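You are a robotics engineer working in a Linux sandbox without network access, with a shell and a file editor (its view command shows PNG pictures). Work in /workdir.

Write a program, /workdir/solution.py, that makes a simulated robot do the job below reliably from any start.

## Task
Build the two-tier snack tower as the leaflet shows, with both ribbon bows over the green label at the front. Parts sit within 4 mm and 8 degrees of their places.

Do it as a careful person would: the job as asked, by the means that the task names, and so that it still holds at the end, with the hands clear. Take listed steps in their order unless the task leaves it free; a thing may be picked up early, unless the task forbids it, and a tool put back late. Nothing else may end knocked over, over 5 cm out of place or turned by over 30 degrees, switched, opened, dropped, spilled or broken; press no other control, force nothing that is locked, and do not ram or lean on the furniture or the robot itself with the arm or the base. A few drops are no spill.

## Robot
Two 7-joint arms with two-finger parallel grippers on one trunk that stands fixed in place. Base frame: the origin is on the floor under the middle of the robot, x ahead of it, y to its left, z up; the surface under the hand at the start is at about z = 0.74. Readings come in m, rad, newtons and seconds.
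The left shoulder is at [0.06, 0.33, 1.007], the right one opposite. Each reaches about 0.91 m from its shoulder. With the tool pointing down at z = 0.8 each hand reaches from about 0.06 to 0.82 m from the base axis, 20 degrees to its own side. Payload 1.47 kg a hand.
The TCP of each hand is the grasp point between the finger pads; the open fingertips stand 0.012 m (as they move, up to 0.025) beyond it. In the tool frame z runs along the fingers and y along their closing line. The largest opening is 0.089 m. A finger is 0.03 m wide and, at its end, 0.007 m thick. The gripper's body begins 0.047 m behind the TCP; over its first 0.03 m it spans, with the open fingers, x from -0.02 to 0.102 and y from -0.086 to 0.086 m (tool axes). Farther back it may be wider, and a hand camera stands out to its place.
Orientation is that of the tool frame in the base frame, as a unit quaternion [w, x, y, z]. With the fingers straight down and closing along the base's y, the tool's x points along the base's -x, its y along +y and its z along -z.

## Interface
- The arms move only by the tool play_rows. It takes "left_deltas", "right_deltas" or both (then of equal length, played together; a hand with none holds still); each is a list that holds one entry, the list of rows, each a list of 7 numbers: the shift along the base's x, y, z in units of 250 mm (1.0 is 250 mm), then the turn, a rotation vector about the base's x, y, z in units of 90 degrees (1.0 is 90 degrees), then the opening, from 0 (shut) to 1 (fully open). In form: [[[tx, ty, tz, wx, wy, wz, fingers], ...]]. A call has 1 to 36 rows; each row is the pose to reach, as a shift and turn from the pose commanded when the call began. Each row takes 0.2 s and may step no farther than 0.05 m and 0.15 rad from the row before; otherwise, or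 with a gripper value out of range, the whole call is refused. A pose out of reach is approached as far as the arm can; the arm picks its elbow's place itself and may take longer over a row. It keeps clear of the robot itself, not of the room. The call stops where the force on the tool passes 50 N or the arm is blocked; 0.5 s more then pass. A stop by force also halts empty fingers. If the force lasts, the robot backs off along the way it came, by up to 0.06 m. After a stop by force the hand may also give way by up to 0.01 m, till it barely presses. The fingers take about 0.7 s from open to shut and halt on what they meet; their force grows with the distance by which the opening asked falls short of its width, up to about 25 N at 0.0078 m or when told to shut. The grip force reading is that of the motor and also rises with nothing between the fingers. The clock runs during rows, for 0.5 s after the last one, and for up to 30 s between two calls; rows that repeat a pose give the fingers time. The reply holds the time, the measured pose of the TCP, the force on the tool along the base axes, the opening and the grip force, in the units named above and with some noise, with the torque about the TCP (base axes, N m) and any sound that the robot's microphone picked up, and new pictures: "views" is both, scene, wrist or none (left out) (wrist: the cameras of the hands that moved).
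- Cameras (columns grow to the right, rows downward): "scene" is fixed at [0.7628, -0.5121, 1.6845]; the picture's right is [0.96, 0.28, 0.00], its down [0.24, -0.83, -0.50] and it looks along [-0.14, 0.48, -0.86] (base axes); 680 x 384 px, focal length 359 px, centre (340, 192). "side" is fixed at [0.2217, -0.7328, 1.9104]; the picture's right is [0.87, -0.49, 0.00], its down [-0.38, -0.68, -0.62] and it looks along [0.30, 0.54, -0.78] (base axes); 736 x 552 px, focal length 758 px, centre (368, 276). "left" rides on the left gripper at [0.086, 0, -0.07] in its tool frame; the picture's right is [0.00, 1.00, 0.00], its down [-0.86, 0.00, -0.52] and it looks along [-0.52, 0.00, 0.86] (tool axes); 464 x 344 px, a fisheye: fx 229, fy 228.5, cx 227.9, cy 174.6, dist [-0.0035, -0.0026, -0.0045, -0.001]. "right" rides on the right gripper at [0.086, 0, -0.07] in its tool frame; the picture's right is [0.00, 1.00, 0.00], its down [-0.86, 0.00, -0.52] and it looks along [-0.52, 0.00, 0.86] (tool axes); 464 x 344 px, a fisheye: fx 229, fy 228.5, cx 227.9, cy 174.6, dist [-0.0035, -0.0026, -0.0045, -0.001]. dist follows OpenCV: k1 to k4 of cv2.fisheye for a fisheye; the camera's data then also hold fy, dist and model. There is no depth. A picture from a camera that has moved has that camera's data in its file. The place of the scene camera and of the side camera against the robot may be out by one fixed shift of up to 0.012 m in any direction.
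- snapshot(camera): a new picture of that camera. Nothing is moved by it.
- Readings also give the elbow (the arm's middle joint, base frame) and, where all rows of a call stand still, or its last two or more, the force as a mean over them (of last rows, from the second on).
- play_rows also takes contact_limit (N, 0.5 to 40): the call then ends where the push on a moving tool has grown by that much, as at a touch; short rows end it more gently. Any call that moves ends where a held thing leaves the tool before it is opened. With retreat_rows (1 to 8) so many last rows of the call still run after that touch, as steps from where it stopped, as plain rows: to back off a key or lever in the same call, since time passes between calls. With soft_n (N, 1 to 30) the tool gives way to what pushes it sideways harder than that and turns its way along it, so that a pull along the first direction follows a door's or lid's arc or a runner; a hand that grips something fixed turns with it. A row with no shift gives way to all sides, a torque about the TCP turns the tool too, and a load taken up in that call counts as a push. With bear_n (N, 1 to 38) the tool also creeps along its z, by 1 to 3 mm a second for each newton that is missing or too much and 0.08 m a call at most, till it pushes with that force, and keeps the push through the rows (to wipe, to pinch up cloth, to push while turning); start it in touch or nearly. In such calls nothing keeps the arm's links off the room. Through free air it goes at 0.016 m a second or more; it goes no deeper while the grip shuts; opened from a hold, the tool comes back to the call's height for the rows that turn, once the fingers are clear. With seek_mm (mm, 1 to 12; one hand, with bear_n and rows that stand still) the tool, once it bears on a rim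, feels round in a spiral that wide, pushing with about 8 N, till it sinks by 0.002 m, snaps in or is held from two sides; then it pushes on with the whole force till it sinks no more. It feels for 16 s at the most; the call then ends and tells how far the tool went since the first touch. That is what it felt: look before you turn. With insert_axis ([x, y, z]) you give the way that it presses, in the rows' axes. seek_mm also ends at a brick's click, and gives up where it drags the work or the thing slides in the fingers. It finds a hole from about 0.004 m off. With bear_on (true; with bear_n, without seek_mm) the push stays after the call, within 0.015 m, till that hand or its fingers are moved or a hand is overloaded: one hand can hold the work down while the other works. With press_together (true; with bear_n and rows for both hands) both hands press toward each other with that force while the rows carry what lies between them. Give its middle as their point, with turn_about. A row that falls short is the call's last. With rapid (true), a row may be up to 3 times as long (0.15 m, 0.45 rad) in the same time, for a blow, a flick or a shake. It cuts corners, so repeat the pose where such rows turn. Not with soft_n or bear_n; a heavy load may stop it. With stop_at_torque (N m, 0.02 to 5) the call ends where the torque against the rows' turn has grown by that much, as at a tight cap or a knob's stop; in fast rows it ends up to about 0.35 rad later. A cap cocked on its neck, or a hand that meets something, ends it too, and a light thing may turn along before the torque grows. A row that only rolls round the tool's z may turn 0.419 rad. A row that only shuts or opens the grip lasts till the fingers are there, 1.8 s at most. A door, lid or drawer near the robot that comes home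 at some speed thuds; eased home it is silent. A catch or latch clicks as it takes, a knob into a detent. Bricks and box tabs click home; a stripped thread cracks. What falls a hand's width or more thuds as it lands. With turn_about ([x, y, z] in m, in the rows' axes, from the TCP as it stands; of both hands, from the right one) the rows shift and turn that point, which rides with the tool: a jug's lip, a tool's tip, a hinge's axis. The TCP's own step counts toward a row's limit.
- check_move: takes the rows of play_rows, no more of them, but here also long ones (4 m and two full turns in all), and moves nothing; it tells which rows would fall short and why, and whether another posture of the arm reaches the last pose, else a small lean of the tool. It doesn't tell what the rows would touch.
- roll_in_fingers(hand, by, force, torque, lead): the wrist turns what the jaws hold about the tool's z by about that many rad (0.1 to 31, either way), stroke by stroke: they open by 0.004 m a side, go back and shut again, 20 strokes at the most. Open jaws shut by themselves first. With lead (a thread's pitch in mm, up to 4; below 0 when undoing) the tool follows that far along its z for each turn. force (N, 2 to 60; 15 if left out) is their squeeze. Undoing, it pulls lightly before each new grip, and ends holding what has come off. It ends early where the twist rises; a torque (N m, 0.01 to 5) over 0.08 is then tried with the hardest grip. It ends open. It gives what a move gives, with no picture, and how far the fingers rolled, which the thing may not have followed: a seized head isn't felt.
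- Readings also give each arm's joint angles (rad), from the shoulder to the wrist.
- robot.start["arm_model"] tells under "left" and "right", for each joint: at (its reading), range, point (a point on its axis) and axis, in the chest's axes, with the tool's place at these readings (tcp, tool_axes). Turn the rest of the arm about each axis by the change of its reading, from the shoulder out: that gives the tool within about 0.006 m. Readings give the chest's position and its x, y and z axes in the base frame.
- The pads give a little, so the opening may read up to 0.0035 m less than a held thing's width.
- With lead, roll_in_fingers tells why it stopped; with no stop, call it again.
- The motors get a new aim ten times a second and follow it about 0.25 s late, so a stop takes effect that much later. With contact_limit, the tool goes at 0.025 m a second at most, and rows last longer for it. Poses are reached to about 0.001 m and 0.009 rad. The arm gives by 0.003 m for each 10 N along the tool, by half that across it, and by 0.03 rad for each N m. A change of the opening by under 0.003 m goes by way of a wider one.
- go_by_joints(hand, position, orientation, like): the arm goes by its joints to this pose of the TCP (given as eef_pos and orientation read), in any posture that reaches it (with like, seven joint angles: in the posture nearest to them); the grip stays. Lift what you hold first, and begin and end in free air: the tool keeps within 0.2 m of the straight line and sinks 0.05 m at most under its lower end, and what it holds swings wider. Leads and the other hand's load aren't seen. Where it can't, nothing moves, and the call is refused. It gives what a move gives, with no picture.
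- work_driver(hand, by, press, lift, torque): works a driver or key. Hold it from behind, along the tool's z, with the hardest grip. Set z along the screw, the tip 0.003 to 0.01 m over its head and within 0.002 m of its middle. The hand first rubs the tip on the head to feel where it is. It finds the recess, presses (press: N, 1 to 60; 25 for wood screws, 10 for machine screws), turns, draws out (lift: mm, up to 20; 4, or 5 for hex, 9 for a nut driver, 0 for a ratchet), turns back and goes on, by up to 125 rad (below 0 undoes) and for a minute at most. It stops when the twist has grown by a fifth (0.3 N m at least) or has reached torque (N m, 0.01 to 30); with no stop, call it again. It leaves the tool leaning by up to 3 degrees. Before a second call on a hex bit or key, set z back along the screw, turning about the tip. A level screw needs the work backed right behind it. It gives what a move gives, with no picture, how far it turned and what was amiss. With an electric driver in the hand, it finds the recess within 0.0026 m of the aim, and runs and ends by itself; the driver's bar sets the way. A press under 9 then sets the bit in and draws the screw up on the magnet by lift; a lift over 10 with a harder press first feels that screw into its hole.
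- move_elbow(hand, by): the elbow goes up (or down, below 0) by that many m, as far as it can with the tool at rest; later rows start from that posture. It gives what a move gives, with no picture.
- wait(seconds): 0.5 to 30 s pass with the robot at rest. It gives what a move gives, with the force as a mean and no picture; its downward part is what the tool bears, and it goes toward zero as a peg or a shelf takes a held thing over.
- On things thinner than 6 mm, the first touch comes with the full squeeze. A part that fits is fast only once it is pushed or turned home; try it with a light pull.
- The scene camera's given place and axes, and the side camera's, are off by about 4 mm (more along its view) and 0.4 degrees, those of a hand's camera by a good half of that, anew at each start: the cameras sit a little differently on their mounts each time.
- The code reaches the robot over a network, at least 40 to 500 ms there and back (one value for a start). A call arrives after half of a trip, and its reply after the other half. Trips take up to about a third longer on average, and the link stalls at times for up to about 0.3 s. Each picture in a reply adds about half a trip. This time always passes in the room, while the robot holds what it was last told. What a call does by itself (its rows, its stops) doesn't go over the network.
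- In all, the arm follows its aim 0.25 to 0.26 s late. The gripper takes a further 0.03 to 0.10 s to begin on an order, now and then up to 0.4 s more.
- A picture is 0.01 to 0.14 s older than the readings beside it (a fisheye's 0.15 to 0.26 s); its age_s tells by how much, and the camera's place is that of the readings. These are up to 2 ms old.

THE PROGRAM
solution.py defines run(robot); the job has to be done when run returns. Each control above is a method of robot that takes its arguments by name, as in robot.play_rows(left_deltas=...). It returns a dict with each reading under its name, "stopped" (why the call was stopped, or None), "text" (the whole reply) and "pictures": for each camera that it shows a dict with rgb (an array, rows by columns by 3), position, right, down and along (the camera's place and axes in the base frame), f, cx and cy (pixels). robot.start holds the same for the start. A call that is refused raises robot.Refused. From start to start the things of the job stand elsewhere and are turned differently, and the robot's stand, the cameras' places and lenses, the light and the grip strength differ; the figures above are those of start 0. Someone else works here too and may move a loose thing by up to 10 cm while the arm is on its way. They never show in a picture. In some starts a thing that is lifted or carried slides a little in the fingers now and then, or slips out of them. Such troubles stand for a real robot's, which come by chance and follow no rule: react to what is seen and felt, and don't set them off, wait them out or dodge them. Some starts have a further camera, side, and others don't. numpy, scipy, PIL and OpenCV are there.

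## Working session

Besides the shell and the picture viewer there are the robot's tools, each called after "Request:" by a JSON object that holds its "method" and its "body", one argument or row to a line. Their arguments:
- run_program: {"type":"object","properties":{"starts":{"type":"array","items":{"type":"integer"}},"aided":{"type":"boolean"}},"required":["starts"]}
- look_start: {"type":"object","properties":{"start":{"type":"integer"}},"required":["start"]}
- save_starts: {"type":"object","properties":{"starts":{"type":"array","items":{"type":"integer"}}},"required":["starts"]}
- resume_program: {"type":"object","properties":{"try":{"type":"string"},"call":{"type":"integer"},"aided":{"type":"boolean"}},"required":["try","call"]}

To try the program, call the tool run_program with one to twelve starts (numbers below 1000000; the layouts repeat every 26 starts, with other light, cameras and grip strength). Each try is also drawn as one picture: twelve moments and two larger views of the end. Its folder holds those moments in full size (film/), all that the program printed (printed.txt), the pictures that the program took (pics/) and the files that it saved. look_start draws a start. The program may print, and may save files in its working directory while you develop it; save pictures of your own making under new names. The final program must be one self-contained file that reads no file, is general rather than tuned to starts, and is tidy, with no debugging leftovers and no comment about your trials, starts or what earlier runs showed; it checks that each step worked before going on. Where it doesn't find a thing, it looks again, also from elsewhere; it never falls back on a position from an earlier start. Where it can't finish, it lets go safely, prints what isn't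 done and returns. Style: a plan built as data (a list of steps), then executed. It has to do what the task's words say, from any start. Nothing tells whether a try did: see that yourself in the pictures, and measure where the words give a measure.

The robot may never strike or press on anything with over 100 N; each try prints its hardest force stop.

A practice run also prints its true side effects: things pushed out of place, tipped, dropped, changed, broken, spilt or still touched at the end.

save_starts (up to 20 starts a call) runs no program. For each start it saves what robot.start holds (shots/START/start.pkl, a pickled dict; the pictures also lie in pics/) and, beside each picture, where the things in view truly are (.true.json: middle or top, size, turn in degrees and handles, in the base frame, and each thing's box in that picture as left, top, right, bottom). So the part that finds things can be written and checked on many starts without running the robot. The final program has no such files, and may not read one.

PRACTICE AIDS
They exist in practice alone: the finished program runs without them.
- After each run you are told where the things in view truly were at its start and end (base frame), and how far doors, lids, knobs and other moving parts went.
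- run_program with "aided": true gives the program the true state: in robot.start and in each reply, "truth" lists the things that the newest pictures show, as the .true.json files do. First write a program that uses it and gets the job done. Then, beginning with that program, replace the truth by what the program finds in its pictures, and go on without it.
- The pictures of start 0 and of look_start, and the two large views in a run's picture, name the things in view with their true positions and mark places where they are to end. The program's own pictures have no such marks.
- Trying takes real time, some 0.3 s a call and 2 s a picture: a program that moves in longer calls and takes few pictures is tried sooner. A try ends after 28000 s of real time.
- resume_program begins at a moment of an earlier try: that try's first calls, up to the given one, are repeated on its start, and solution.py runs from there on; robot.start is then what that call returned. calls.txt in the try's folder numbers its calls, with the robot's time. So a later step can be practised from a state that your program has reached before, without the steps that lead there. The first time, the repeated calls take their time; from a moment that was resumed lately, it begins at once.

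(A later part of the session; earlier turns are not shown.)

```bash
cd /workdir/dev; cat p8_planner.py
```

```text
# ---------------------------------------------------------------- choosing grips and routes

CRUISE = 0.868
RELEASE_GAP = 0.004
STEEPEST = 65


@dataclass(eq=False)
class Grip:
    """The tool's pose in a part's frame, the part's width there and the room left beside it.

    A skew grip takes a standing pack a little askew, and may hold it by its corners.
    """
    frame: np.ndarray
    width: float
    cost: float = 0.0
    gap: float = 0.007
    skew: bool = False

    @property
    def opening(self):
        return self.width + 2 * self.gap

    def lean(self, shape):
        """How far the fingers slant when the part stands upright."""
        return min(slant(symmetry @ self.frame) for symmetry in shape.symmetries)


def jaws(point, yaw, tilt, beyond):
    """A tool that closes along y turned by yaw, leans by tilt, and has its fingertips so far beyond the point."""
    return pose(point) @ turn(Z, yaw) @ turn(Y, -tilt) @ shift(z=0.0244 - beyond) @ POINTING_DOWN


def cornered(point, yaw, tilt):
    """A tool like that of `jaws`, with the lowest part of its fingertips at the point."""
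    return jaws(point, yaw, tilt, 0) @ shift(FINGER_HALF * np.clip(tilt / 30, -1, 1))


def box_grips(shape):
    thick, wide, tall = shape.size
    out = []
    for yaw in range(0, 360, 90):
        width, depth = (thick, wide) if yaw % 180 else (wide, thick)
        for tilt in range(-90, 91, 15):
            sine, cosine = math.sin(math.radians(tilt)), math.cos(math.radians(tilt))
            overshoot = 0.010 * abs(sine) + FINGER_HALF * cosine - depth / 2 + 0.0035
            aside = math.copysign(max(overshoot, 0), -tilt) if abs(tilt) > 30 else 0
            for down, extra in ((0.011 + 0.008 * abs(sine), 0), (0.036, 0.6) if abs(tilt) > 30 else (0.002, 5)):
                frame = jaws(apply(turn(Z, yaw), (aside, 0, tall - down)), yaw, tilt, 0.010)
                for end in (pose(), shift(z=tall) @ turn(X, 180)):
                    out += [Grip(end @ frame, width, extra), Grip(end @ frame, width, extra + 1, 0.004)]
                    for skew in (-45, -35, -20, -10, 10, 20, 35, 45) if 40 < abs(tilt) < 65 else ():
                        span = np.abs(turn(Z, skew)[0, :2]) @ (width, depth)
                        out.append(Grip(end @ turn(Z, skew) @ frame, width, extra + 2 + abs(skew) / 4, 0.0045 + abs(span - width) / 2, True))
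    return out


def hoop_grips(shape):
    bow = (-shape.size[0] / 2 - 0.0155, 0, 0.007)
    return [Grip(jaws(bow, 0, tilt, 0.0034), 0.058, cost, 0.008) for tilt, cost in ((15, 0), (25, 0.7), (0, 6), (40, 6))]


def topper_grips():
    across = [Grip(jaws((0, 0, 0.040), yaw, tilt, 0.016), 0.051) for yaw in (0, 180) for tilt in (0, 15, 30, -15)]
    neck = [Grip(jaws((0, 0, 0.019), -90, tilt, 0.012), 0.014, 4, 0.009) for tilt in (0, -15, -30, 15)]
    lying = [Grip(inv(rest) @ turn(Z, side) @ cornered((-0.019, 0, 0.0035), yaw, tilt), 0.051, 2)
             for rest, side in zip(TOPPER.rests[1:], (180, 0)) for yaw, tilt in itertools.product((0, 180), (0, 30, 45, 57))]
    return across + neck + lying


GRIPS = {shape: box_grips(shape) for shape in BOXES} | {shape: hoop_grips(shape) for shape in HOOPS} | {
    BASE: [Grip(jaws(pocket(0.0375, side, BASE_TOP)[:3, 3], side + yaw, tilt, 0.012), 0.033, gap=0.006)
           for side in range(0, 360, 90) for yaw in (90, -90) for tilt in (0,)],
    TIER: [Grip(jaws((0, 0, POST_TOP - down), yaw, tilt, 0.012), 0.026, gap=0.010) for yaw in range(0, 360, 15)
           for down, tilt in ((0.020, 0), (0.020, 15), (0.020, 30), (0.029, -62), (0.022, -90), (0.022, 100))],
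    TOPPER: topper_grips(),
}


@dataclass
class Route:
    """A straight-line path of the tool, with the posture at its first stop."""
    hand: Hand
    stops: list
    joints: np.ndarray
    cost: float


@dataclass
class Pick:
    """The way to take up a thing. Without a grip, the route is that of a fingertip that drags it."""
    thing: Thing
    route: Route
    grip: Grip = None
    lift: Route = None


def slant(tools):
    """The angle in degrees between the fingers and straight down."""
    return np.degrees(np.arccos(np.clip(-tools[..., 2, 2], -1, 1)))


def lowest(solids):
    return (solids[:, 2] - extent(solids, Z[None, None])[:, 0]).min()


def highest(solids):
    return (solids[:, 2] + extent(solids, Z[None, None])[:, 0]).max()


class Planner:
    """Finds grips, and paths on which the arm reaches and touches nothing."""

    def __init__(self, scene, hands):
        self.scene, self.hands = scene, hands

    def obstacles(self, hand, *but):
        return np.vstack([self.scene.room(), POLE, self.scene.solids(*but)] + [other.parked for other in self.hands if other is not hand])

    def rate(self, hand, tools, gripper, obstacles, near=None):
        """Postures and costs of tool poses; the cost is infinite where a pose is out of reach or too tight."""
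        joints, cost = hand.arm.solve(tools, near)
        cost += 4 * hand.shuns(tools, 0.3)
        chosen = np.isfinite(cost)
        if chosen.any():
            links = hand.arm.forward(joints[chosen])[1]
            gaps = np.min([clearance(placed(tools[chosen], gripper), obstacles),
                           clearance(placed(tools[chosen], HOUSING), obstacles) - 0.004,
                           clearance(placed(tools[chosen], [*gripper, *HOUSING]), [hand.arm.foot], 0.05) - 0.02,
                           clearance(links, obstacles) - 0.008], 0)
            cost[chosen] += np.where(gaps > 0.001, np.clip(1 - gaps / 0.012, 0, 1) ** 2 * 2, np.inf)
        return joints, cost

    def trace(self, hand, stops, gripper, obstacles, near=None):
        """The route through the stops, or None."""
        tools = np.array([stops[0], *line(stops, 0.015)])
        if near is None:
            (near,), _ = hand.arm.solve(tools[len(tools) // 2])
        joints, cost = self.rate(hand, tools, gripper, obstacles, near)
        if not np.isfinite(cost).all() or np.abs(np.diff(joints[:, 3:], axis=0)).max() > 0.6:
            return None
        return Route(hand, list(stops), joints[0], float(cost.max()))

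    def raised(self, hand, tool, solids, height):
        """Poses that have the solids above a height: straight up, then drawn ever nearer to the shoulder."""
        rise = max(0.01, height - lowest(placed(tool, [*solids, *HOUSING]))) * Z
        inward = unit((hand.arm.shoulder - tool[:3, 3]) * [1, 1, 0])
        return [pose(rise + pull * inward) @ tool for pull in (0, 0.025, 0.06)]

    def headroom(self, point, *but):
        """The height that is safely above the things round a point."""
        near = [thing for thing in self.scene.all(*STOCK) if thing not in but and np.linalg.norm((thing.middle - point)[:2]) < 0.13]
        return max([CRUISE] + [highest(thing.solids) + 0.012 for thing in near])

    def approach(self, hand, thing, grip, but=()):
        """The route from above to the grip."""
        tool = thing.frame @ grip.frame
        near, open_fingers = tool @ shift(z=-0.035), fingers(grip.opening, grip.width)
        for hover in self.raised(hand, near, open_fingers, self.headroom(thing.middle) + 0.005):
            route = self.trace(hand, [hover, near, tool], open_fingers, self.obstacles(hand, thing, *but))
            if route:
                return route
        return None

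    def lift(self, hand, thing, grip, near, but=()):
        """The route that takes a gripped thing up, clear of the others."""
        tool, load = thing.frame @ grip.frame, placed(inv(grip.frame), thing.shape.solids)
        free = shift(z=0.034 if thing.shape is TOPPER else 0.012) @ tool
        obstacles = self.obstacles(hand, thing, *but)
        if thing.shape is BASE:
            return self.trace(hand, [tool, free], fingers(grip.width), obstacles, near)
        least = min(0, clearance(thing.solids[None], obstacles)[0]) - 0.002
        for top in self.raised(hand, free, load, self.headroom(thing.middle, thing)):
            route = self.trace(hand, [tool, free, top], fingers(grip.width), obstacles, near)
            if route and clearance(placed(np.array(line([free, top], 0.01)), load), obstacles).min() > least:
                return route
        return None

    def options(self, thing, but=()):
        """Costs, hands and grips with which the thing can be held where it is, the cheapest first."""
        standing = abs(thing.frame[2, 2]) > 0.98
        grips = [grip for grip in GRIPS[thing.shape] if slant(thing.frame @ grip.frame) < STEEPEST and (standing or not grip.skew)]
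        out = []
        for width, gap in {(grip.width, grip.gap) for grip in grips}:
            group = [grip for grip in grips if (grip.width, grip.gap) == (width, gap)]
            tools = thing.frame @ np.array([grip.frame for grip in group])
            for hand in self.hands:
                costs = self.rate(hand, tools, fingers(group[0].opening, width), self.obstacles(hand, thing, *but))[1]
                out += [(cost + grip.cost + (angle / 40) ** 2, hand, grip)
                        for cost, grip, angle in zip(costs, group, slant(tools)) if np.isfinite(cost)]
        return sorted(out, key=lambda option: option[0])

    def pick(self, hand, thing, grip, but=()):
        route = self.approach(hand, thing, grip, but)
        lift = route and self.lift(hand, thing, grip, route.joints, but)
        return lift and Pick(thing, route, grip, lift)

    def delivery(self, hand, shape, held, width, goal, drop, but=(), steepest=36):
        """The route that lowers a held thing straight into a goal, with room to let go and leave."""
        tool, load = goal @ inv(held), placed(held, shape.solids)
        if slant(tool) > steepest:
            return None
        height = max(self.headroom(goal[:3, 3], *but), lowest(placed(goal, shape.solids)) + drop + 0.012)
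        above, obstacles = self.raised(hand, tool, load, height)[0], self.obstacles(hand, *but)
        route = self.trace(hand, [above, tool], fingers(width), obstacles)
        opened = fingers(width + 2 * RELEASE_GAP, width)
        if not route or not self.trace(hand, [tool, tool @ shift(z=-0.035)], opened, obstacles, route.joints):
            return None
        loose = self.scene.solids(*but, *[thing for thing in self.scene.things if thing.step or thing.shape is BASE])
        if clearance(placed(np.array(line([above, tool], 0.02)), load), loose).min() < 0.001:
            return None
        route.cost += (slant(tool) / 14) ** 2
        return route

    def installing(self, hand, held, width, step, but=()):
        """The best route to a step's place, and the symmetry of the part that it uses; or None."""
        goal = self.scene.place(step)
        routes = [(self.delivery(hand, step.shape, held @ symmetry, width, goal, step.depth, but), symmetry)
                  for symmetry in step.shape.symmetries]
        return min((pair for pair in routes if pair[0]), key=lambda pair: pair[0].cost, default=None)

    def spots(self, hand, shape, but=()):
        """The handiest free and level places on the table, and their costs."""
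        grid = np.array([(x, y, 0) for x in np.arange(-0.29, 0.13, 0.035) for y in np.arange(-0.42, 0.56, 0.035)])
        points = apply(self.scene.mat, grid)
        points[:, 2] = self.scene.ground(points)
        footprint = 0.03 if shape in BOXES else shape.radius
        frames = np.array([pose(point) for point in points])
        rooms = clearance(placed(frames, [drum(footprint, 0.004, 0.1)]), self.scene.solids(*but), 0.08)
        handy = np.array([0.42, 0.1 * hand.arm.shoulder[1]])
        costs = 4 * np.linalg.norm(points[:, :2] - handy, axis=1) + 25 * (0.08 - rooms)
        costs[(rooms < 0.02) | (np.abs(self.scene.inside_mat(points)) < footprint + 0.005)] = np.inf
        best = np.argsort(costs)[:min(45, np.isfinite(costs).sum())]
        return frames[best], costs[best]

    def staging(self, hand, shape, held, width, rest, accept, but=()):
        """The route that sets a held thing down on a free spot in a resting pose that is accepted; or None."""
        spots, costs = self.spots(hand, shape, but)
        if slant(rest @ inv(held)) > STEEPEST or not len(spots):
            return None
        goals = (spots[:, None] @ spun(pose(), range(0, 360, 20)) @ rest).reshape(-1, 4, 4)
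        opened = fingers(width + 2 * RELEASE_GAP, width)
        costs = costs.repeat(18) + self.rate(hand, goals @ inv(held), opened, self.obstacles(hand, *but))[1]
        for index in np.argsort(costs)[:min(30, np.isfinite(costs).sum())]:
            route = self.delivery(hand, shape, held, width, goals[index], 0, but, STEEPEST)
            if route and accept(Thing(shape, goals[index])):
                return route
        return None

    def direct(self, things, step, but=()):
        """The cheapest pick from which a step's place can be reached without letting go; or None."""
        away = (*but, *things) if len(things) == 1 else but
        ways = functools.cache(lambda hand, grip: self.installing(hand, inv(grip.frame), grip.width, step, away))
        best, least = None, np.inf
        options = [(cost, thing, hand, grip) for thing in things for cost, hand, grip in self.options(thing, but)]
        for cost, thing, hand, grip in sorted(options, key=lambda option: option[0]):
            if cost < least and ways(hand, grip) and cost + ways(hand, grip)[0].cost < least:
                pick = self.pick(hand, thing, grip, but)
                if pick:
                    best, least = pick, cost + ways(hand, grip)[0].cost
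        return best

    def straight(self, things, step, but=()):
        """A direct pick for a step, or else for its makeshift; or None."""
        return self.direct(things, step, but) or (step.makeshift and self.direct(things, step.makeshift, but))

    def setting_down(self, hand, shape, held, width, step, but=(), may_lie=True):
        """The route to the most useful rest for a held thing: fit for the step, else upright, else lying."""
        def serves(thing):
            return self.straight([thing], step, but)

        def can_be_raised(thing):
            return any(grip.lean(shape) < STEEPEST and self.pick(other, thing, grip, but)
                       for _, other, grip in self.options(thing, but))

        upright = [shift(z=-lowest(np.array(shape.solids))) @ end for end in shape.symmetries[::4]]
        lying = [rest @ symmetry for rest in shape.rests[1:] for symmetry in shape.symmetries[:4] if may_lie]
        wishes = [(rest, serves) for rest in (lying if shape is TOPPER else upright) if step and step.shape is shape]
        wishes += [(rest, can_be_raised) for rest in upright + lying]
        routes = (self.staging(hand, shape, held, width, rest, accept, but) for rest, accept in wishes)
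        return next(filter(None, routes), None)

    def indirect(self, things, step, but=()):
        """The cheapest pick after which the thing can be stood on a free spot, or else laid there; or None."""
        options = [(cost + (grip.lean(thing.shape) / 40) ** 2, thing, hand, grip)
                   for thing in things for cost, hand, grip in self.options(thing, but)]
        options.sort(key=lambda option: option[0])
        for may_lie, (_, thing, hand, grip) in itertools.product((False, True), options[:30]):
            pick = self.pick(hand, thing, grip, but)
            if pick and self.setting_down(hand, thing.shape, inv(grip.frame), grip.width, step, (*but, thing), may_lie):
                return pick
        return None

    def slides(self, thing, but=()):
        """The moves along the table for which a thing has room, those that end in the easiest grip first."""
        others = np.vstack([self.scene.room()[1:], self.scene.solids(thing, *but)])
        found = []
        for length, angle in itertools.product((0.04, 0.07, 0.1), range(0, 360, 30)):
            move = length * turn(Z, angle)[:3, 0]
            gaps = clearance(placed(np.array([pose(part * move + 0.007 * Z) for part in np.linspace(0, 1, 9)]), thing.solids), others)
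            edge = self.scene.inside_mat(thing.middle + move)
            front = thing.middle + move + thing.shape.radius * unit(move)
            if gaps.min() >= min(0.005, gaps[0] - 0.001) and abs(edge) > 0.015 and self.scene.on_table(front):
                options = self.options(Thing(thing.shape, pose(move) @ thing.frame), (thing, *but))
                nearer = -min(np.linalg.norm(thing.middle + move - hand.arm.shoulder) for hand in self.hands)
                found.append((options[len(options) // 4][0] if options else 100 - 100 * nearer, move))
        return [move for _, move in sorted(found, key=lambda pair: pair[0])]

    def holds(self, thing, way):
        """The points, the best first, from which the shut fingertips can take a fallen thing along.

        They hook a hoop or the crescent from inside. They push a box on the mat from behind, and draw one on the
        bare table by its top.
        """
        low = self.scene.ground(thing.middle) + 0.004
        if thing.shape in HOOPS:
            return level((thing.frame[:3, 3] + np.outer((0.3, 0.15), thing.shape.size[0] * way))[:, :2], low)
        if thing.shape is TOPPER:
            hollow = apply(thing.frame, HOLLOW)
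            catches = way @ unit(hollow - apply(thing.frame, CRESCENT)) < 0.4
            heights = low, max(low, hollow[2] - 0.01)
            return [np.r_[(hollow + ahead * way)[:2], height] for height in heights for ahead in (0, 0.008) if catches]
        points = thing.middle + np.outer((0, -0.2, 0.2, -0.36, 0.36), thing.shape.size[2] * thing.frame[:3, 2])
        if self.scene.inside_mat(thing.middle) < 0:
            return level(points[:, :2], highest(thing.solids) - 0.008)
        return level((points - (extent(thing.solids, way[None, None])[0, 0] + 0.024) * way)[:, :2], low + 0.001)

    def drag(self, thing, but=()):
        """The way to slide a fallen thing to a better place with the shut fingers; or None."""
        lying = thing.shape in HOOPS or abs(thing.frame[2, 2]) < (0.8 if thing.shape is TOPPER else 0.2)
        if thing.shape is TIER or not lying or lowest(thing.solids) > MAT_TOP + 0.02:
            return None
        hand = min(self.hands, key=lambda hand: np.linalg.norm(hand.arm.shoulder - thing.middle))
        obstacles, shut = self.obstacles(hand, thing, *but), fingers(0)
        pushing = thing.shape in BOXES and self.scene.inside_mat(thing.middle) > 0
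        changes = list(itertools.product(range(-160, 181, 20), (0, 15, 30, 45, 57, -30, -45)))
        attitudes = np.array([cornered((0, 0, 0), hand.bearing(thing.middle) + spin, tilt) for spin, tilt in changes])
        for move in [move for move in self.slides(thing, but) if len(self.holds(thing, unit(move)))][:8]:
            points = self.holds(thing, unit(move))
            tools = np.vstack([pose(point) @ attitudes for point in points])
            costs = np.add.outer(0.4 * np.arange(len(points)), np.abs(changes) @ [0.01, 0.02]).ravel()
            costs += self.rate(hand, tools, shut, self.obstacles(hand, *but) if pushing else obstacles)[1]
            costs += self.rate(hand, pose(move) @ tools, shut, obstacles)[1]
            for tool in tools[np.argsort(costs)[:min(8, np.isfinite(costs).sum())]]:
                near = shift(z=0.04) @ tool
                for hover in self.raised(hand, near, shut, self.headroom(thing.middle) + 0.005):
                    if route := self.trace(hand, [hover, near, tool, pose(move) @ tool], shut, obstacles):
                        return Pick(thing, route)
        return None

    def base_goal(self):
        """Where the base should stand: label to the front, and shifted a little if that helps the work."""
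        base = self.scene.one(BASE)
        here = base.frame[:3, 3]
        points = here + level(np.vstack([(0, 0), circle(0.022, 12), circle(0.044, 24)]), 0)
        rooms = clearance(placed(np.array([pose(point) for point in points]), BASE.solids), self.scene.solids(base))
        strain = np.max([np.linalg.norm((points - hand.arm.shoulder)[:, :2], axis=1) for hand in self.hands], 0)
        costs = (np.maximum(strain - 0.66, 0) + 2 * np.maximum(0.075 - self.scene.inside_mat(points), 0)
                 + 0.2 * np.linalg.norm(points - here, axis=1) + np.maximum(0.025 - rooms, 0))
        costs[1:] += np.where(rooms[1:] < 0.012, np.inf, 0)
        if abs(heading(base.frame)) < 5 and costs[0] - costs.min() < 0.045:
            return base.frame
        return pose(points[costs.argmin()])

    def base_move(self, goal):
        """A pick of the base, and the stops of the tool that carry it toward its goal."""
        base = self.scene.one(BASE)
        for part in (1, 1 / 2, 1 / 3):
            frames = between(base.frame, goal, np.linspace(0, part, 9))
            found = []
            for _, hand, grip in self.options(base):
                stops = [shift(z=0.012) @ frame @ grip.frame for frame in frames]
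                route = self.trace(hand, stops, fingers(grip.opening), self.obstacles(hand, base))
                pick = route and self.pick(hand, base, grip)
                if pick and np.abs(pick.route.joints - route.joints)[3:].max() < 0.8:
                    found.append((route.cost, pick, stops))
            if found:
                return min(found, key=lambda option: option[0])[1:]
        raise Trouble("no grip on the base was found")

    def shifting(self, things, step, but=()):
        """A way to bring one of some things to another place, by carrying or else by dragging it; or None."""
        things = [thing for thing in things if thing.shape in (*BOXES, TOPPER) or thing.frame[2, 2] < 0.98]
        return self.indirect(things, step, but) or next(filter(None, (self.drag(thing, but) for thing in things)), None)

    def unblocking(self, things, step, packs):
        """A way to shift one of some packs that keeps the hands from some things or from a step's place; or None."""
        points = np.array([thing.middle for thing in things] + [self.scene.one(BASE).middle] * bool(step))
        packs = sorted((pack for pack in packs if pack not in things),
                       key=lambda pack: np.linalg.norm(points - pack.middle, axis=1).min())
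        for count in (1, 2, 3):
            for blockers in itertools.combinations(packs[:4], count):
                if (step and self.straight(things, step, blockers)) or self.shifting(things, step, blockers):
                    if pick := self.shifting(blockers, None):
                        return pick
        return None

    def next_pick(self, step):
        """What to take up next for a step: a pack that lies on or by the tower, the step's part, or what is in their way."""
        wanted, packs = self.scene.loose(step.shape), self.scene.loose(*BOXES)
        base = self.scene.one(BASE).middle
        strays = [thing for thing in packs if np.linalg.norm((thing.middle - base)[:2]) < 0.11]
        fallen = [thing for thing in strays if self.scene.on_tower(thing.middle)]
        return (self.indirect(strays, step) or (fallen and self.unblocking(fallen, None, self.scene.all(*SNACKS)))
                or self.straight(wanted, step) or self.shifting(wanted, step) or self.unblocking(wanted, step, packs)
                or (step.shape in HOOPS and wanted and self.drag(wanted[0])))
```

```bash
cd /workdir/dev; cat p9_builder.py
```

```text
# ---------------------------------------------------------------- the plan

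@dataclass(eq=False)
class Step:
    """What to do, and the Builder's method for it.

    A step that installs a part names its shape, what bears it, its place in that thing's
    frame, and how deep it slides in on its way there. Its makeshift, if it has one, puts the
    part where it can be taken up again in a better grip.
    """
    words: str
    action: str
    shape: Shape = None
    host: Shape = None
    offset: np.ndarray = None
    depth: float = 0.0
    makeshift: "Step" = None


def ring_of(shape, host, radius, top, depth, sides):
    return [Step(f"put a {shape.name} at the {side} of the {host.name}", "advance", shape, host,
                 pocket(radius, angle, top - depth), depth) for side, angle in sides.items()]


SIDES = {"back": 180, "right": 90, "left": 270, "front": 0}
CORNERS = {"back right": 135, "back left": 225, "front right": 45, "front left": 315}
PLAN = [
    Step("find the parts", "survey"),
    Step("turn the base's label to the front", "turn_base"),
    Step("stand the column in the base's middle", "advance", COLUMN, BASE,
         shift(z=BASE_TOP - BASE_POCKET_DEPTH), BASE_POCKET_DEPTH),
    *ring_of(GREEN_PACK, BASE, BASE_POCKET_RING, BASE_TOP, BASE_POCKET_DEPTH, SIDES),
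    *ring_of(BROWN_PACK, BASE, BASE_POCKET_RING, BASE_TOP, BASE_POCKET_DEPTH, CORNERS),
    Step("lower the large hoop round the packs", "advance", LARGE_HOOP, BASE,
         shift(z=BASE_TOP), GREEN_PACK.size[2] - BASE_POCKET_DEPTH),
    Step("set the upper tier on the column", "advance", TIER, COLUMN,
         shift(z=COLUMN.size[2] - TIER_SOCKET_DEPTH), TIER_SOCKET_DEPTH),
    *ring_of(TOFFEE, TIER, TIER_POCKET_RING, TIER_TOP, TIER_POCKET_DEPTH, SIDES),
    Step("lower the small hoop round the bars", "advance", SMALL_HOOP, TIER,
         shift(z=TIER_TOP), TOFFEE.size[2] - TIER_POCKET_DEPTH),
    Step("put the crescent in the post", "advance", TOPPER, TIER,
         shift(z=POST_TOP), PIN_LENGTH,
         Step("put the crescent in the post back to front", "advance", TOPPER, TIER,
              shift(z=POST_TOP) @ turn(Z, 180), PIN_LENGTH)),
    Step("check the whole tower", "check_tower"),
]
MOST_TRIES = 14

# The hands' cameras survey the table from these places, counted from the mat's middle: x, y, heading, tilt.
SURVEY = {
    "right": [(-0.17, -0.12, 0, 35), (-0.13, -0.36, 20, 35), (0.10, -0.34, 0, 35), (0.06, -0.14, 30, 30)],
    "left": [(-0.17, 0.16, 0, 35), (-0.12, 0.44, 0, 35), (-0.02, 0.27, 0, 25), (0.09, 0.47, 0, 30),
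             (0.14, 0.27, 0, 35), (0.08, 0.06, -30, 30)],
}
SURVEY_HEIGHT = 1.06


# ---------------------------------------------------------------- looking about

class Lookout:
    """Moves the hands through free air and keeps the scene up to date."""

    def __init__(self, robot):
        self.link = Link(robot)
        self.hands = [Hand(self.link, side) for side in ("right", "left")]
        self.scene = Scene(PLAN)
        self.planner = Planner(self.scene, self.hands)

    def other(self, hand):
        return next(other for other in self.hands if other is not hand)

    def airspace(self, hand):
        """What a travelling hand keeps off: all that is known, and the height that any loose thing can have."""
        (near, far), sides = TABLE_SPAN
        unknown = [block((near, far), sides, (0, 0.114))]
        if not self.scene.all(LEAFLET):
            unknown.append(block((0.25, far), (-0.29, 0.29), (0, 0.28)))
        robot = POLE, self.other(hand).bulk(None, 0.015)
        return np.vstack([self.scene.room(), placed(self.scene.mat, unknown), self.scene.solids(), *robot])

    def park(self, hand):
        if apart(hand.aim, hand.home)[0] > 0.01:
            hand.travel(hand.home, hand.arm.solve(hand.home)[0][0], self.airspace(hand))

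    def go(self, hand, target, joints, opening=None):
        """Travel to a pose. The fingers go to a narrower opening before the way, and to a wider one after it."""
        self.park(self.other(hand))
        if opening is not None and opening < hand.opening:
            hand.glide(opening=opening)
        hand.travel(target, joints, self.airspace(hand))
        if opening is not None and opening > hand.opening:
            hand.glide(opening=opening)

    def look(self, hand):
        return hand.look(*self.other(hand).solids()[0])

    def stand_at(self, hand, place, yaw, tilt):
        """Take a hand's camera to about this place, with empty fingers wide open; tell whether there was a way."""
        opening = None if hand.held else FULL_OPENING
        inward = unit((hand.arm.shoulder - place) * [1, 1, 0])
        changes = list(itertools.product((0, 0.03, 0.06, 0.1, 0.15, -0.06), (0, 0.05), (0, 20, -20), (0, 10, -10, 20, -20)))
        tools = np.array([pose(place + pull * inward + rise * Z) @ turn(Z, yaw + spin) @ turn(Y, -tilt - lean)
                          @ POINTING_DOWN @ pose(-LENS[:3, 3]) for pull, rise, spin, lean in changes])
        self.park(self.other(hand))
        joints, costs = self.planner.rate(hand, tools, [*fingers(opening or hand.width), *hand.load], self.airspace(hand))
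        costs = 0.3 * costs + (joints[:, 5] < 0) + np.abs(changes) @ [20, 10, 0.03, 0.04]
        for index in np.argsort(costs)[:min(3, np.isfinite(costs).sum())]:
            with contextlib.suppress(Blocked):
                self.go(hand, tools[index], joints[index], opening)
                return True
        return False

    def look_from(self, hand, place, yaw, tilt):
        """A picture from about this place of the camera, in a list that is empty if there is no way there."""
        return [self.look(hand)] if self.stand_at(hand, place, yaw, tilt) else []

    def sweep(self, offset=(0, 0), spin=0):
        """Pictures of the whole table."""
        return [view for hand in self.hands for x, y, yaw, tilt in SURVEY[hand.side]
                for view in self.look_from(hand, np.r_[self.scene.mat[:2, 3] + (x, y) + offset, SURVEY_HEIGHT], yaw + spin, tilt)]

    def circle(self, point, distance=0.13):
        """Pictures of a point from three sides."""
        hand = min(self.hands, key=lambda hand: np.linalg.norm(hand.arm.shoulder - point) + bool(hand.held))
        bearing = hand.bearing(point)
        height, views = max(SURVEY_HEIGHT, self.planner.headroom(point) + 0.17), []
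        for back, aside, spin in ((0.2, 1, -20), (1, 0, 0), (0.2, -1, 20)):
            place = np.r_[point[:2], height] + turn(Z, bearing)[:3, :3] @ (-back * distance, aside * distance, 0)
            views += self.look_from(hand, place, bearing + spin, 30 + 15 * back)
        return views

    def calibrate(self, views):
        """Learn from the base, seen from three sides, how each camera sits on its hand; tell whether that worked."""
        base = self.scene.search(BASE, views)
        if base is None:
            return False
        base = shift(*apply(base, BASE.middle)[:2], MAT_TOP) @ turn(Z, heading(base))
        for hand in self.hands[::-1]:
            bearing = hand.bearing(base[:3, 3])
            for spin, ahead, tilt in ((-100, 0.05, 10), (0, 0.02, 25), (100, 0.05, 10)):
                place = apply(pose(base[:3, 3] * [1, 1, 0]) @ turn(Z, bearing + spin), (ahead, 0, 1.0))
                views += self.look_from(hand, place, bearing + spin, tilt)
            own, frame = [view for view in views if view.camera is hand.camera], base
            hand.camera.mount = pose()
            for reach in (8, 3):
                result = fit(BASE, frame, own, reach=reach, mount_spread=(0.003, 0.003, 0.005, 0.005, 0.005, 0.005))
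                frame = result.frame
            note("calibrated", hand.side, len(own), frame[:3, 3], heading(frame), result.support, hand.camera.mount[:3, 3])  #dbg
            if result.support < 0.75:
                return False
        return True

    def find_label(self):
        """Look at the base's sides, the likeliest first, until one shows the label."""
        base = self.scene.one(BASE)
        for frame in spun(base.frame, (0, 90, 270, 180)):
            place = apply(frame, (-0.24, 0, 0.27))
            hand = min(self.hands, key=lambda hand: np.linalg.norm(hand.arm.shoulder - place))
            views = self.look_from(hand, place, 0, 30 + 15 * frame[0, 0])
            right, wrong = presence(LABEL, frame, views, self.scene.solids(base))
            note("label", heading(frame), right, wrong)  #dbg
            if right > max(12, 0.5 * wrong):
                base.frame = frame
                return
        self.scene.things.remove(base)
        raise Trouble("the base's label is not in sight")

    def survey(self, step):
        """Find the mat, set the cameras right and find all the parts."""
        pictures = self.link.robot.start["pictures"]
        if "scene" not in pictures: pictures = self.link.robot.snapshot(camera="scene")["pictures"]  #dbg
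        arms = [row for hand in self.hands for row in hand.solids()[0]]
        self.scene.find_mat([View(picture, Camera(), arms) for picture in pictures.values()])
        note("mat", self.scene.mat[:3, 3])  #dbg
        for offset, spin in (((0, 0), 0), ((-0.04, 0.05), -15), ((-0.03, -0.06), 15)):
            views = self.sweep(offset, spin)
            if self.calibrate(views):
                break
        self.scene.find_mat(views)
        self.scene.find_leaflet(views)
        self.scene.complete(views)
        self.refresh()

    def update(self, views):
        self.scene.carried = [hand.held.shape for hand in self.hands if hand.held]
        self.scene.update(views)

    def refresh(self, *points):
        """Look closely at these points, and then on the tower and all over the table for whatever is still missing."""
        for point in points:
            self.update(self.circle(point))
        if self.scene.missing() and self.scene.seated(COLUMN):
            self.update(self.circle(self.scene.seated(COLUMN).middle + 0.03 * X))
        for offset, spin in (((0, 0), 0), ((-0.04, 0.06), -20)):
            if self.scene.missing():
                note("missing", [shape.name for shape in self.scene.missing()])  #dbg
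                self.update(self.sweep(offset, spin))


# ---------------------------------------------------------------- building

class Builder(Lookout):
    """Carries out the plan."""

    def __init__(self, robot):
        super().__init__(robot)
        self.suspects, self.doubted = [], []

    def doubt(self, *things):
        """Forget some things, to be looked for afresh where they were."""
        self.suspects = [thing.middle for thing in things]
        self.scene.things = [thing for thing in self.scene.things if thing not in things]

    def inspect(self, hand):
        """A picture, after making sure that it shows the things where they are thought to be.

        A thing that a closer look has already borne out is not doubted again.
        """
        view = self.look(hand)
        gone = [thing for thing in self.scene.review([view], placed(hand.tool, hand.load)) if thing not in self.doubted]
        if gone:
            thing = next((thing for thing in gone if thing.shape is BASE), gone[0])
            self.suspects = [thing.middle]
            self.doubted += gone
            raise Trouble(f"the {thing.shape.name} is not where it was")
        return view

    def track(self, thing, view, hand, spread):
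        """Fit a thing anew; tell whether the picture bears it out or shows too little of it to say."""
        result = fit(thing.shape, thing.frame, [view], spread, np.vstack([self.scene.solids(thing), placed(hand.tool, hand.load)]))
        note("track", thing.shape.name, (result.frame - thing.frame)[:3, 3] * 1e3, apart(result.frame, thing.frame)[1], result.support, result.count)  #dbg
        if result.support > 0.45 and result.count > 12:
            thing.frame = result.frame
        return result.support > 0.45 or result.count <= 12

    def measure(self, hand, view):
        """Find how the held part sits in the fingers; tell how far that is from what was thought."""
        tool, expected = hand.tool, hand.tool @ hand.held.frame
        result = fit_held(hand.held.shape, expected, tool, view, self.scene.solids(), self.scene.rng)
        note("measure", hand.held.shape.name, (inv(tool) @ result.frame - hand.held.frame)[:3, 3] * 1e3, apart(result.frame, expected)[1], result.support, result.count)  #dbg
        if result.support > 0.35:
            hand.held.frame = inv(tool) @ result.frame
        distance, angle = apart(tool @ hand.held.frame, expected)
        return distance + 0.001 * angle

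    def fetch(self, pick):
        """Grip a thing after a close look at it, and lift it."""
        hand, thing, grip = pick.route.hand, pick.thing, pick.grip
        self.suspects = [thing.middle]
        note("fetch", hand.side, thing.shape.name, thing.middle, "slant", slant(thing.frame @ grip.frame), grip.width, grip.gap, pick.route.cost)  #dbg
        self.go(hand, pick.route.stops[0], pick.route.joints, grip.opening)
        view = self.inspect(hand)
        level = self.scene.at_rest(thing.shape, thing.frame) is not None and thing.shape is not TOPPER
        if not self.track(thing, view, hand, np.array(LEVEL_SPREAD if level else SEATED_SPREAD) * 0.7):
            self.doubt(thing)
            raise Trouble(f"the {thing.shape.name} looks different from close by")
        pick = self.planner.pick(hand, thing, grip)
        if not pick:
            raise Trouble(f"the {thing.shape.name} cannot be gripped as planned")
        if not hand.glide(*pick.route.stops[:2], step=0.02, rest=1):
            raise Blocked(f"the {hand.side} arm did not get to the {thing.shape.name}")
        self.inspect(hand)
        if not hand.glide(pick.route.stops[2], step=0.005, contact_limit=3.5):
            hand.shunned.append(pick.route.stops[2])
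            hand.glide(pick.route.stops[1])
            self.doubt(thing)
            raise Trouble(f"the fingers met something at the {thing.shape.name}")
        hand.glide(opening=0)
        note("gripped", hand.width - grip.width, (hand.tool - hand.aim)[:3, 3] * 1e3, apart(hand.tool, hand.aim)[1], hand.read("force"))  #dbg
        if not -0.006 < hand.width - grip.width < (2 * grip.gap - 0.004 if grip.skew else 0.004):
            self.let_go(hand, grip.opening)
            self.doubt(thing)
            raise Trouble(f"the fingers missed the {thing.shape.name}")
        self.scene.things.remove(thing)
        hand.held = Thing(thing.shape, pose((inv(hand.tool) @ hand.aim)[:3, 3] * [1, 0, 1]) @ inv(grip.frame))
        hand.glide(*pick.lift.stops[1:2], step=0.008)
        if pick.lift.stops[2:]:
            hand.glide(*pick.lift.stops[2:], step=0.02)

    def drag(self, pick):
        """Slide a lying thing along with the shut fingers, and see where it has got to."""
        hand, thing, (hover, near, tool, end) = pick.route.hand, pick.thing, pick.route.stops
        self.suspects = [thing.middle]
        note("drag", hand.side, thing.shape.name, thing.middle, "slant", slant(tool), (end - tool)[:3, 3], pick.route.cost)  #dbg
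        self.go(hand, hover, pick.route.joints, 0)
        self.inspect(hand)
        if not hand.glide(near, step=0.02, rest=1):
            raise Blocked(f"the {hand.side} arm did not get to the {thing.shape.name}")
        if hand.glide(tool, step=0.002, contact_limit=2):
            hand.glide(end, step=0.004, contact_limit=5)
        else:
            hand.rub((end - tool)[:3, 3])
        note("slid", (hand.tool - end)[:3, 3] * 1e3)  #dbg
        thing.frame = pose((hand.tool - tool)[:3, 3] * [1, 1, 0]) @ thing.frame
        hand.glide(shift(z=0.012) @ hand.aim)
        self.rise(hand)
        self.doubt(thing)
        self.refresh(*self.suspects)

    def let_go(self, hand, opening):
        """Open the fingers and draw them back; a held thing stays where it is. Returns that thing."""
        thing = hand.held and Thing(hand.held.shape, hand.tool @ hand.held.frame)
        hand.held = None
        hand.glide(opening=opening)
        hand.glide(hand.aim @ shift(z=-0.035), step=0.012)
        if thing:
            self.scene.things.append(thing)
        self.rise(hand)
        return thing

    def rise(self, hand):
        """Go up until the gripper and its load are above the things round them."""
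        solids, height = [*fingers(hand.width), *hand.load], self.planner.headroom(hand.aim[:3, 3])
        if lowest(placed(hand.aim, solids + HOUSING)) < height - 0.003:
            tops = self.planner.raised(hand, hand.aim, solids, height)
            hand.glide(tops[int(np.isfinite(hand.arm.solve(tops, hand.joints)[1]).argmax())], step=0.02)

    def steer(self, hand, goal, **options):
        """Move the held part to a pose, allowing for the lasting half of how far the tool stands off its aim."""
        (offset,) = between(pose(), inv(hand.tool) @ hand.aim, [0.5])
        return hand.glide(goal @ inv(hand.held.frame) @ offset, **options)

    def set_down(self, hand, step):
        """Stand or lay the held thing on a free spot."""
        for _ in range(3):
            route = self.planner.setting_down(hand, hand.held.shape, hand.held.frame, hand.width, step)
            if not route:
                raise Trouble(f"there is no place to put the {hand.held.shape.name} down")
            goal = route.stops[-1] @ hand.held.frame
            self.suspects = [(goal[:3, 3] + hand.tool[:3, 3]) / 2]
            note("set down", goal[:3, 3], goal[:3, 2], slant(route.stops[-1]))  #dbg
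            self.go(hand, route.stops[0], route.joints)
            self.suspects = [goal[:3, 3]]
            if self.measure(hand, self.inspect(hand)) < 0.008:
                break
        if not self.steer(hand, shift(z=0.012) @ goal, step=0.02, rest=1):
            raise Blocked(f"the {hand.held.shape.name} did not get down to the table")
        if self.steer(hand, shift(z=-0.016) @ goal, step=0.002, contact_limit=2):
            raise Trouble(f"the {hand.held.shape.name} did not touch the table")
        note("down at", (hand.tool @ hand.held.frame - goal)[:3, 3] * 1e3)  #dbg
        hand.held.frame = inv(hand.tool) @ goal
        thing = self.let_go(hand, hand.width + 2 * RELEASE_GAP + 0.002)
        if self.track(thing, view := self.inspect(hand), hand, LEVEL_SPREAD) and thing.shape in SNACKS:
            legible = lettering(thing.shape, thing.frame, [view])
            self.scene.orient(thing, [view] if legible else self.circle(thing.middle, 0.17))

    def sight(self, hand, step):
        """A picture, to which the part that is to bear a step's part has been fitted."""
        view, host = self.inspect(hand), self.scene.one(step.host)
        seen = self.scene.follow([view], placed(hand.tool, hand.load))
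        if step.host is COLUMN:
            seen = self.track(host, view, hand, np.array(SEATED_SPREAD) / 2)
        if not seen:
            raise Trouble(f"the {step.host.name} is not where it was")
        return view

    def align(self, hand, step):
        """Bring the held part above its place; tell whether its hold allows that."""
        if step.shape is TIER:
            point = self.scene.place(step)[:3, 3]
            self.suspects = [point]
            if self.stand_at(hand, point + 0.22 * Z, hand.bearing(point), 0):
                self.measure(hand, self.sight(hand, step))
        for _ in range(4):
            way = self.planner.installing(hand, hand.held.frame, hand.width, step)
            if not way:
                return False
            route, hand.held.frame = way[0], hand.held.frame @ way[1]
            self.suspects = [(route.stops[0][:3, 3] + hand.tool[:3, 3]) / 2]
            self.go(hand, route.stops[0], route.joints)
            self.suspects = [self.scene.place(step)[:3, 3]]
            if self.measure(hand, self.sight(hand, step)) < 0.006:
                return True
        return False

    def insert(self, hand, step, seeking):
        """Lower the held part into its place, if seeking by feeling round on the rim; tell whether it went in."""
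        def gap():
            return (hand.tool @ hand.held.frame - self.scene.place(step))[2, 3]

        self.steer(hand, shift(z=step.depth + 0.007) @ self.scene.place(step), step=0.015, rest=1)
        if step.shape in BOXES:
            self.sight(hand, step)
        goal, entered = self.scene.place(step), step.depth - 0.005
        home = min(entered, 0.008)
        self.steer(hand, shift(z=step.depth + 0.006) @ goal, rest=1)
        self.steer(hand, shift(z=-0.003) @ goal, step=0.0025, contact_limit=3)
        note("INSERT", step.words, (hand.tool @ hand.held.frame - goal)[:3, 3] * 1e3, apart(hand.tool @ hand.held.frame, goal)[1], hand.read("force"))  #dbg
        if gap() > home and seeking and step.shape not in HOOPS:
            hand.seek()
            note("SOUGHT", (hand.tool @ hand.held.frame - goal)[:3, 3] * 1e3, apart(hand.tool @ hand.held.frame, goal)[1], hand.read("force"))  #dbg
        if 0.0025 < gap() < entered:
            hand.glide(shift(z=-gap() - 0.004) @ hand.aim, step=0.0025, contact_limit=4)
            note("PUSHED", (hand.tool @ hand.held.frame - goal)[:3, 3] * 1e3, hand.read("force"))  #dbg
        if gap() < home:
            return True
        hand.glide(shift(z=step.depth + 0.005 - gap()) @ hand.aim, step=0.008)
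        self.rise(hand)
        return False

    def install(self, hand, step):
        """Put the held part in its place and check it there; tell whether it left the hand."""
        for seeking in (step.shape is TOPPER, True, False, True, True):
            if not self.align(hand, step):
                return False
            if self.insert(hand, step, seeking):
                break
        else:
            return False
        hand.held.frame = inv(hand.tool) @ self.scene.place(step)
        thing = self.let_go(hand, hand.width + 2 * RELEASE_GAP)
        view = self.look(hand)
        self.scene.follow([view], NOTHING)
        thing.frame = self.scene.place(step)
        if self.track(thing, view, hand, SEATED_SPREAD):
            self.scene.recognise()
        if thing.step is not step and step in PLAN:
            self.doubt(thing)
            raise Trouble(f"the {step.shape.name} does not sit right")
        return True

    def turn_base(self, step):
        """Turn the base's label to the front, and draw the base a little into reach where that helps."""
        self.find_label()
        goal = self.planner.base_goal()
        for strokes in range(5):
            distance, angle = apart(self.scene.one(BASE).frame, goal)
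            if distance < 0.012 and angle < 5:
                return strokes and self.find_label()
            pick, stops = self.planner.base_move(goal)
            hand = pick.route.hand
            self.fetch(pick)
            hand.glide(*stops[1:], step=0.01, rest=1)
            hand.glide(shift(z=-0.016) @ hand.aim, step=0.003, contact_limit=6)
            frame = hand.tool @ hand.held.frame
            hand.held.frame = inv(hand.tool) @ shift(*frame[:2, 3], MAT_TOP) @ turn(Z, heading(frame))
            base = self.let_go(hand, pick.grip.opening)
            self.suspects = [base.middle]
            self.track(base, self.inspect(hand), hand, LEVEL_SPREAD)
        raise Trouble("the base did not get to its place")

    def advance(self, step):
        """One pick and one placing on the way to a step's end."""
        if self.scene.place(step) is None:
            raise Trouble(f"the {step.host.name} is not in its place")
        if not any(hand.held for hand in self.hands):
            pick = self.planner.next_pick(step)
            if not pick:
                self.doubt(*self.scene.loose(step.shape))
                raise Trouble(f"no grip on the {step.shape.name} was found")
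            if not pick.grip:
                return self.drag(pick)
            self.fetch(pick)
            if pick.thing.step:
                return self.set_down(pick.route.hand, step)
        hand = next(hand for hand in self.hands if hand.held)
        goals = [goal for goal in (step, step.makeshift) if goal and goal.shape is hand.held.shape]
        if not any(self.install(hand, goal) for goal in goals):
            self.set_down(hand, step)

    def check_tower(self, step):
        """Look at the tower from three sides, from where much of it is hidden, for parts that have left their places."""
        views = self.circle(self.scene.one(TIER).middle, 0.16)
        self.update(views)
        for thing in sorted(self.scene.tower(), key=lambda thing: PLAN.index(thing.step) if thing.step else 0):
            start = self.scene.place(thing.step) if thing.step else thing.frame
            result = fit(thing.shape, start, views, SEATED_SPREAD, self.scene.solids(thing))
            thing.frame = result.frame if result.support > 0.7 and result.count > 25 else start
            if thing.step: note("final", thing.shape.name, (thing.frame - self.scene.place(thing.step))[:3, 3] * 1e3, apart(thing.frame, self.scene.place(thing.step))[1], result.support, result.count)  #dbg
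        for thing in [thing for thing in self.scene.tower()
                      if thing.step and not fits(thing.shape, thing.frame, self.scene.place(thing.step), 1.8)]:
            thing.step = None
        if self.scene.open_steps():
            raise Trouble("a part is out of its place")
        if (angle := abs(heading(self.scene.one(BASE).frame))) > 8:
            print(f"The loaded base has been pushed round: its label is {angle:.0f} degrees off the front.")

    def attempt(self, action, step):
        """Try something; after trouble, get the hands up and see how things stand. Tell whether it went well."""
        try:
            action(step)
            self.doubted = []
            return True
        except Trouble as trouble:
            print(f"Trouble, {step.words}: {trouble}.")
        with contextlib.suppress(Trouble):
            for hand in self.hands:
                self.rise(hand)
            points, self.suspects = self.suspects, []
            self.refresh(*points)
        return False

    def build(self):
        """Work through the plan, always at its first open step; tell which steps are left."""
        finished, tries = set(), collections.Counter()
        while steps := [step for step in PLAN if (step in self.scene.open_steps() if step.host else step not in finished)]:
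            step = steps[0]
            tries[step] += 1
            if tries[step] > MOST_TRIES:
                break
            note("STEP", step.words, self.link.state["clock"])  #dbg
            if self.attempt(getattr(self, step.action), step):
                finished.add(step)
        return steps

    def withdraw(self):
        """Put down what is still held and take the hands away."""
        for hand in self.hands:
            for _ in range(4):
                if hand.held:
                    self.attempt(functools.partial(self.set_down, hand), Step("put the held part down", "set_down"))
            with contextlib.suppress(Trouble):
                self.rise(hand)
                self.park(hand)


def run(robot):
    robot = Recorder(robot)  #dbg
    builder = Builder(robot)
    Recorder.builder = builder  #dbg
    left = builder.build()
    builder.withdraw()
    for step in left:
        print(f"Not done: {step.words}.")
    if not left:
        print("The tower is built.")
    audit(builder)  #dbg
```

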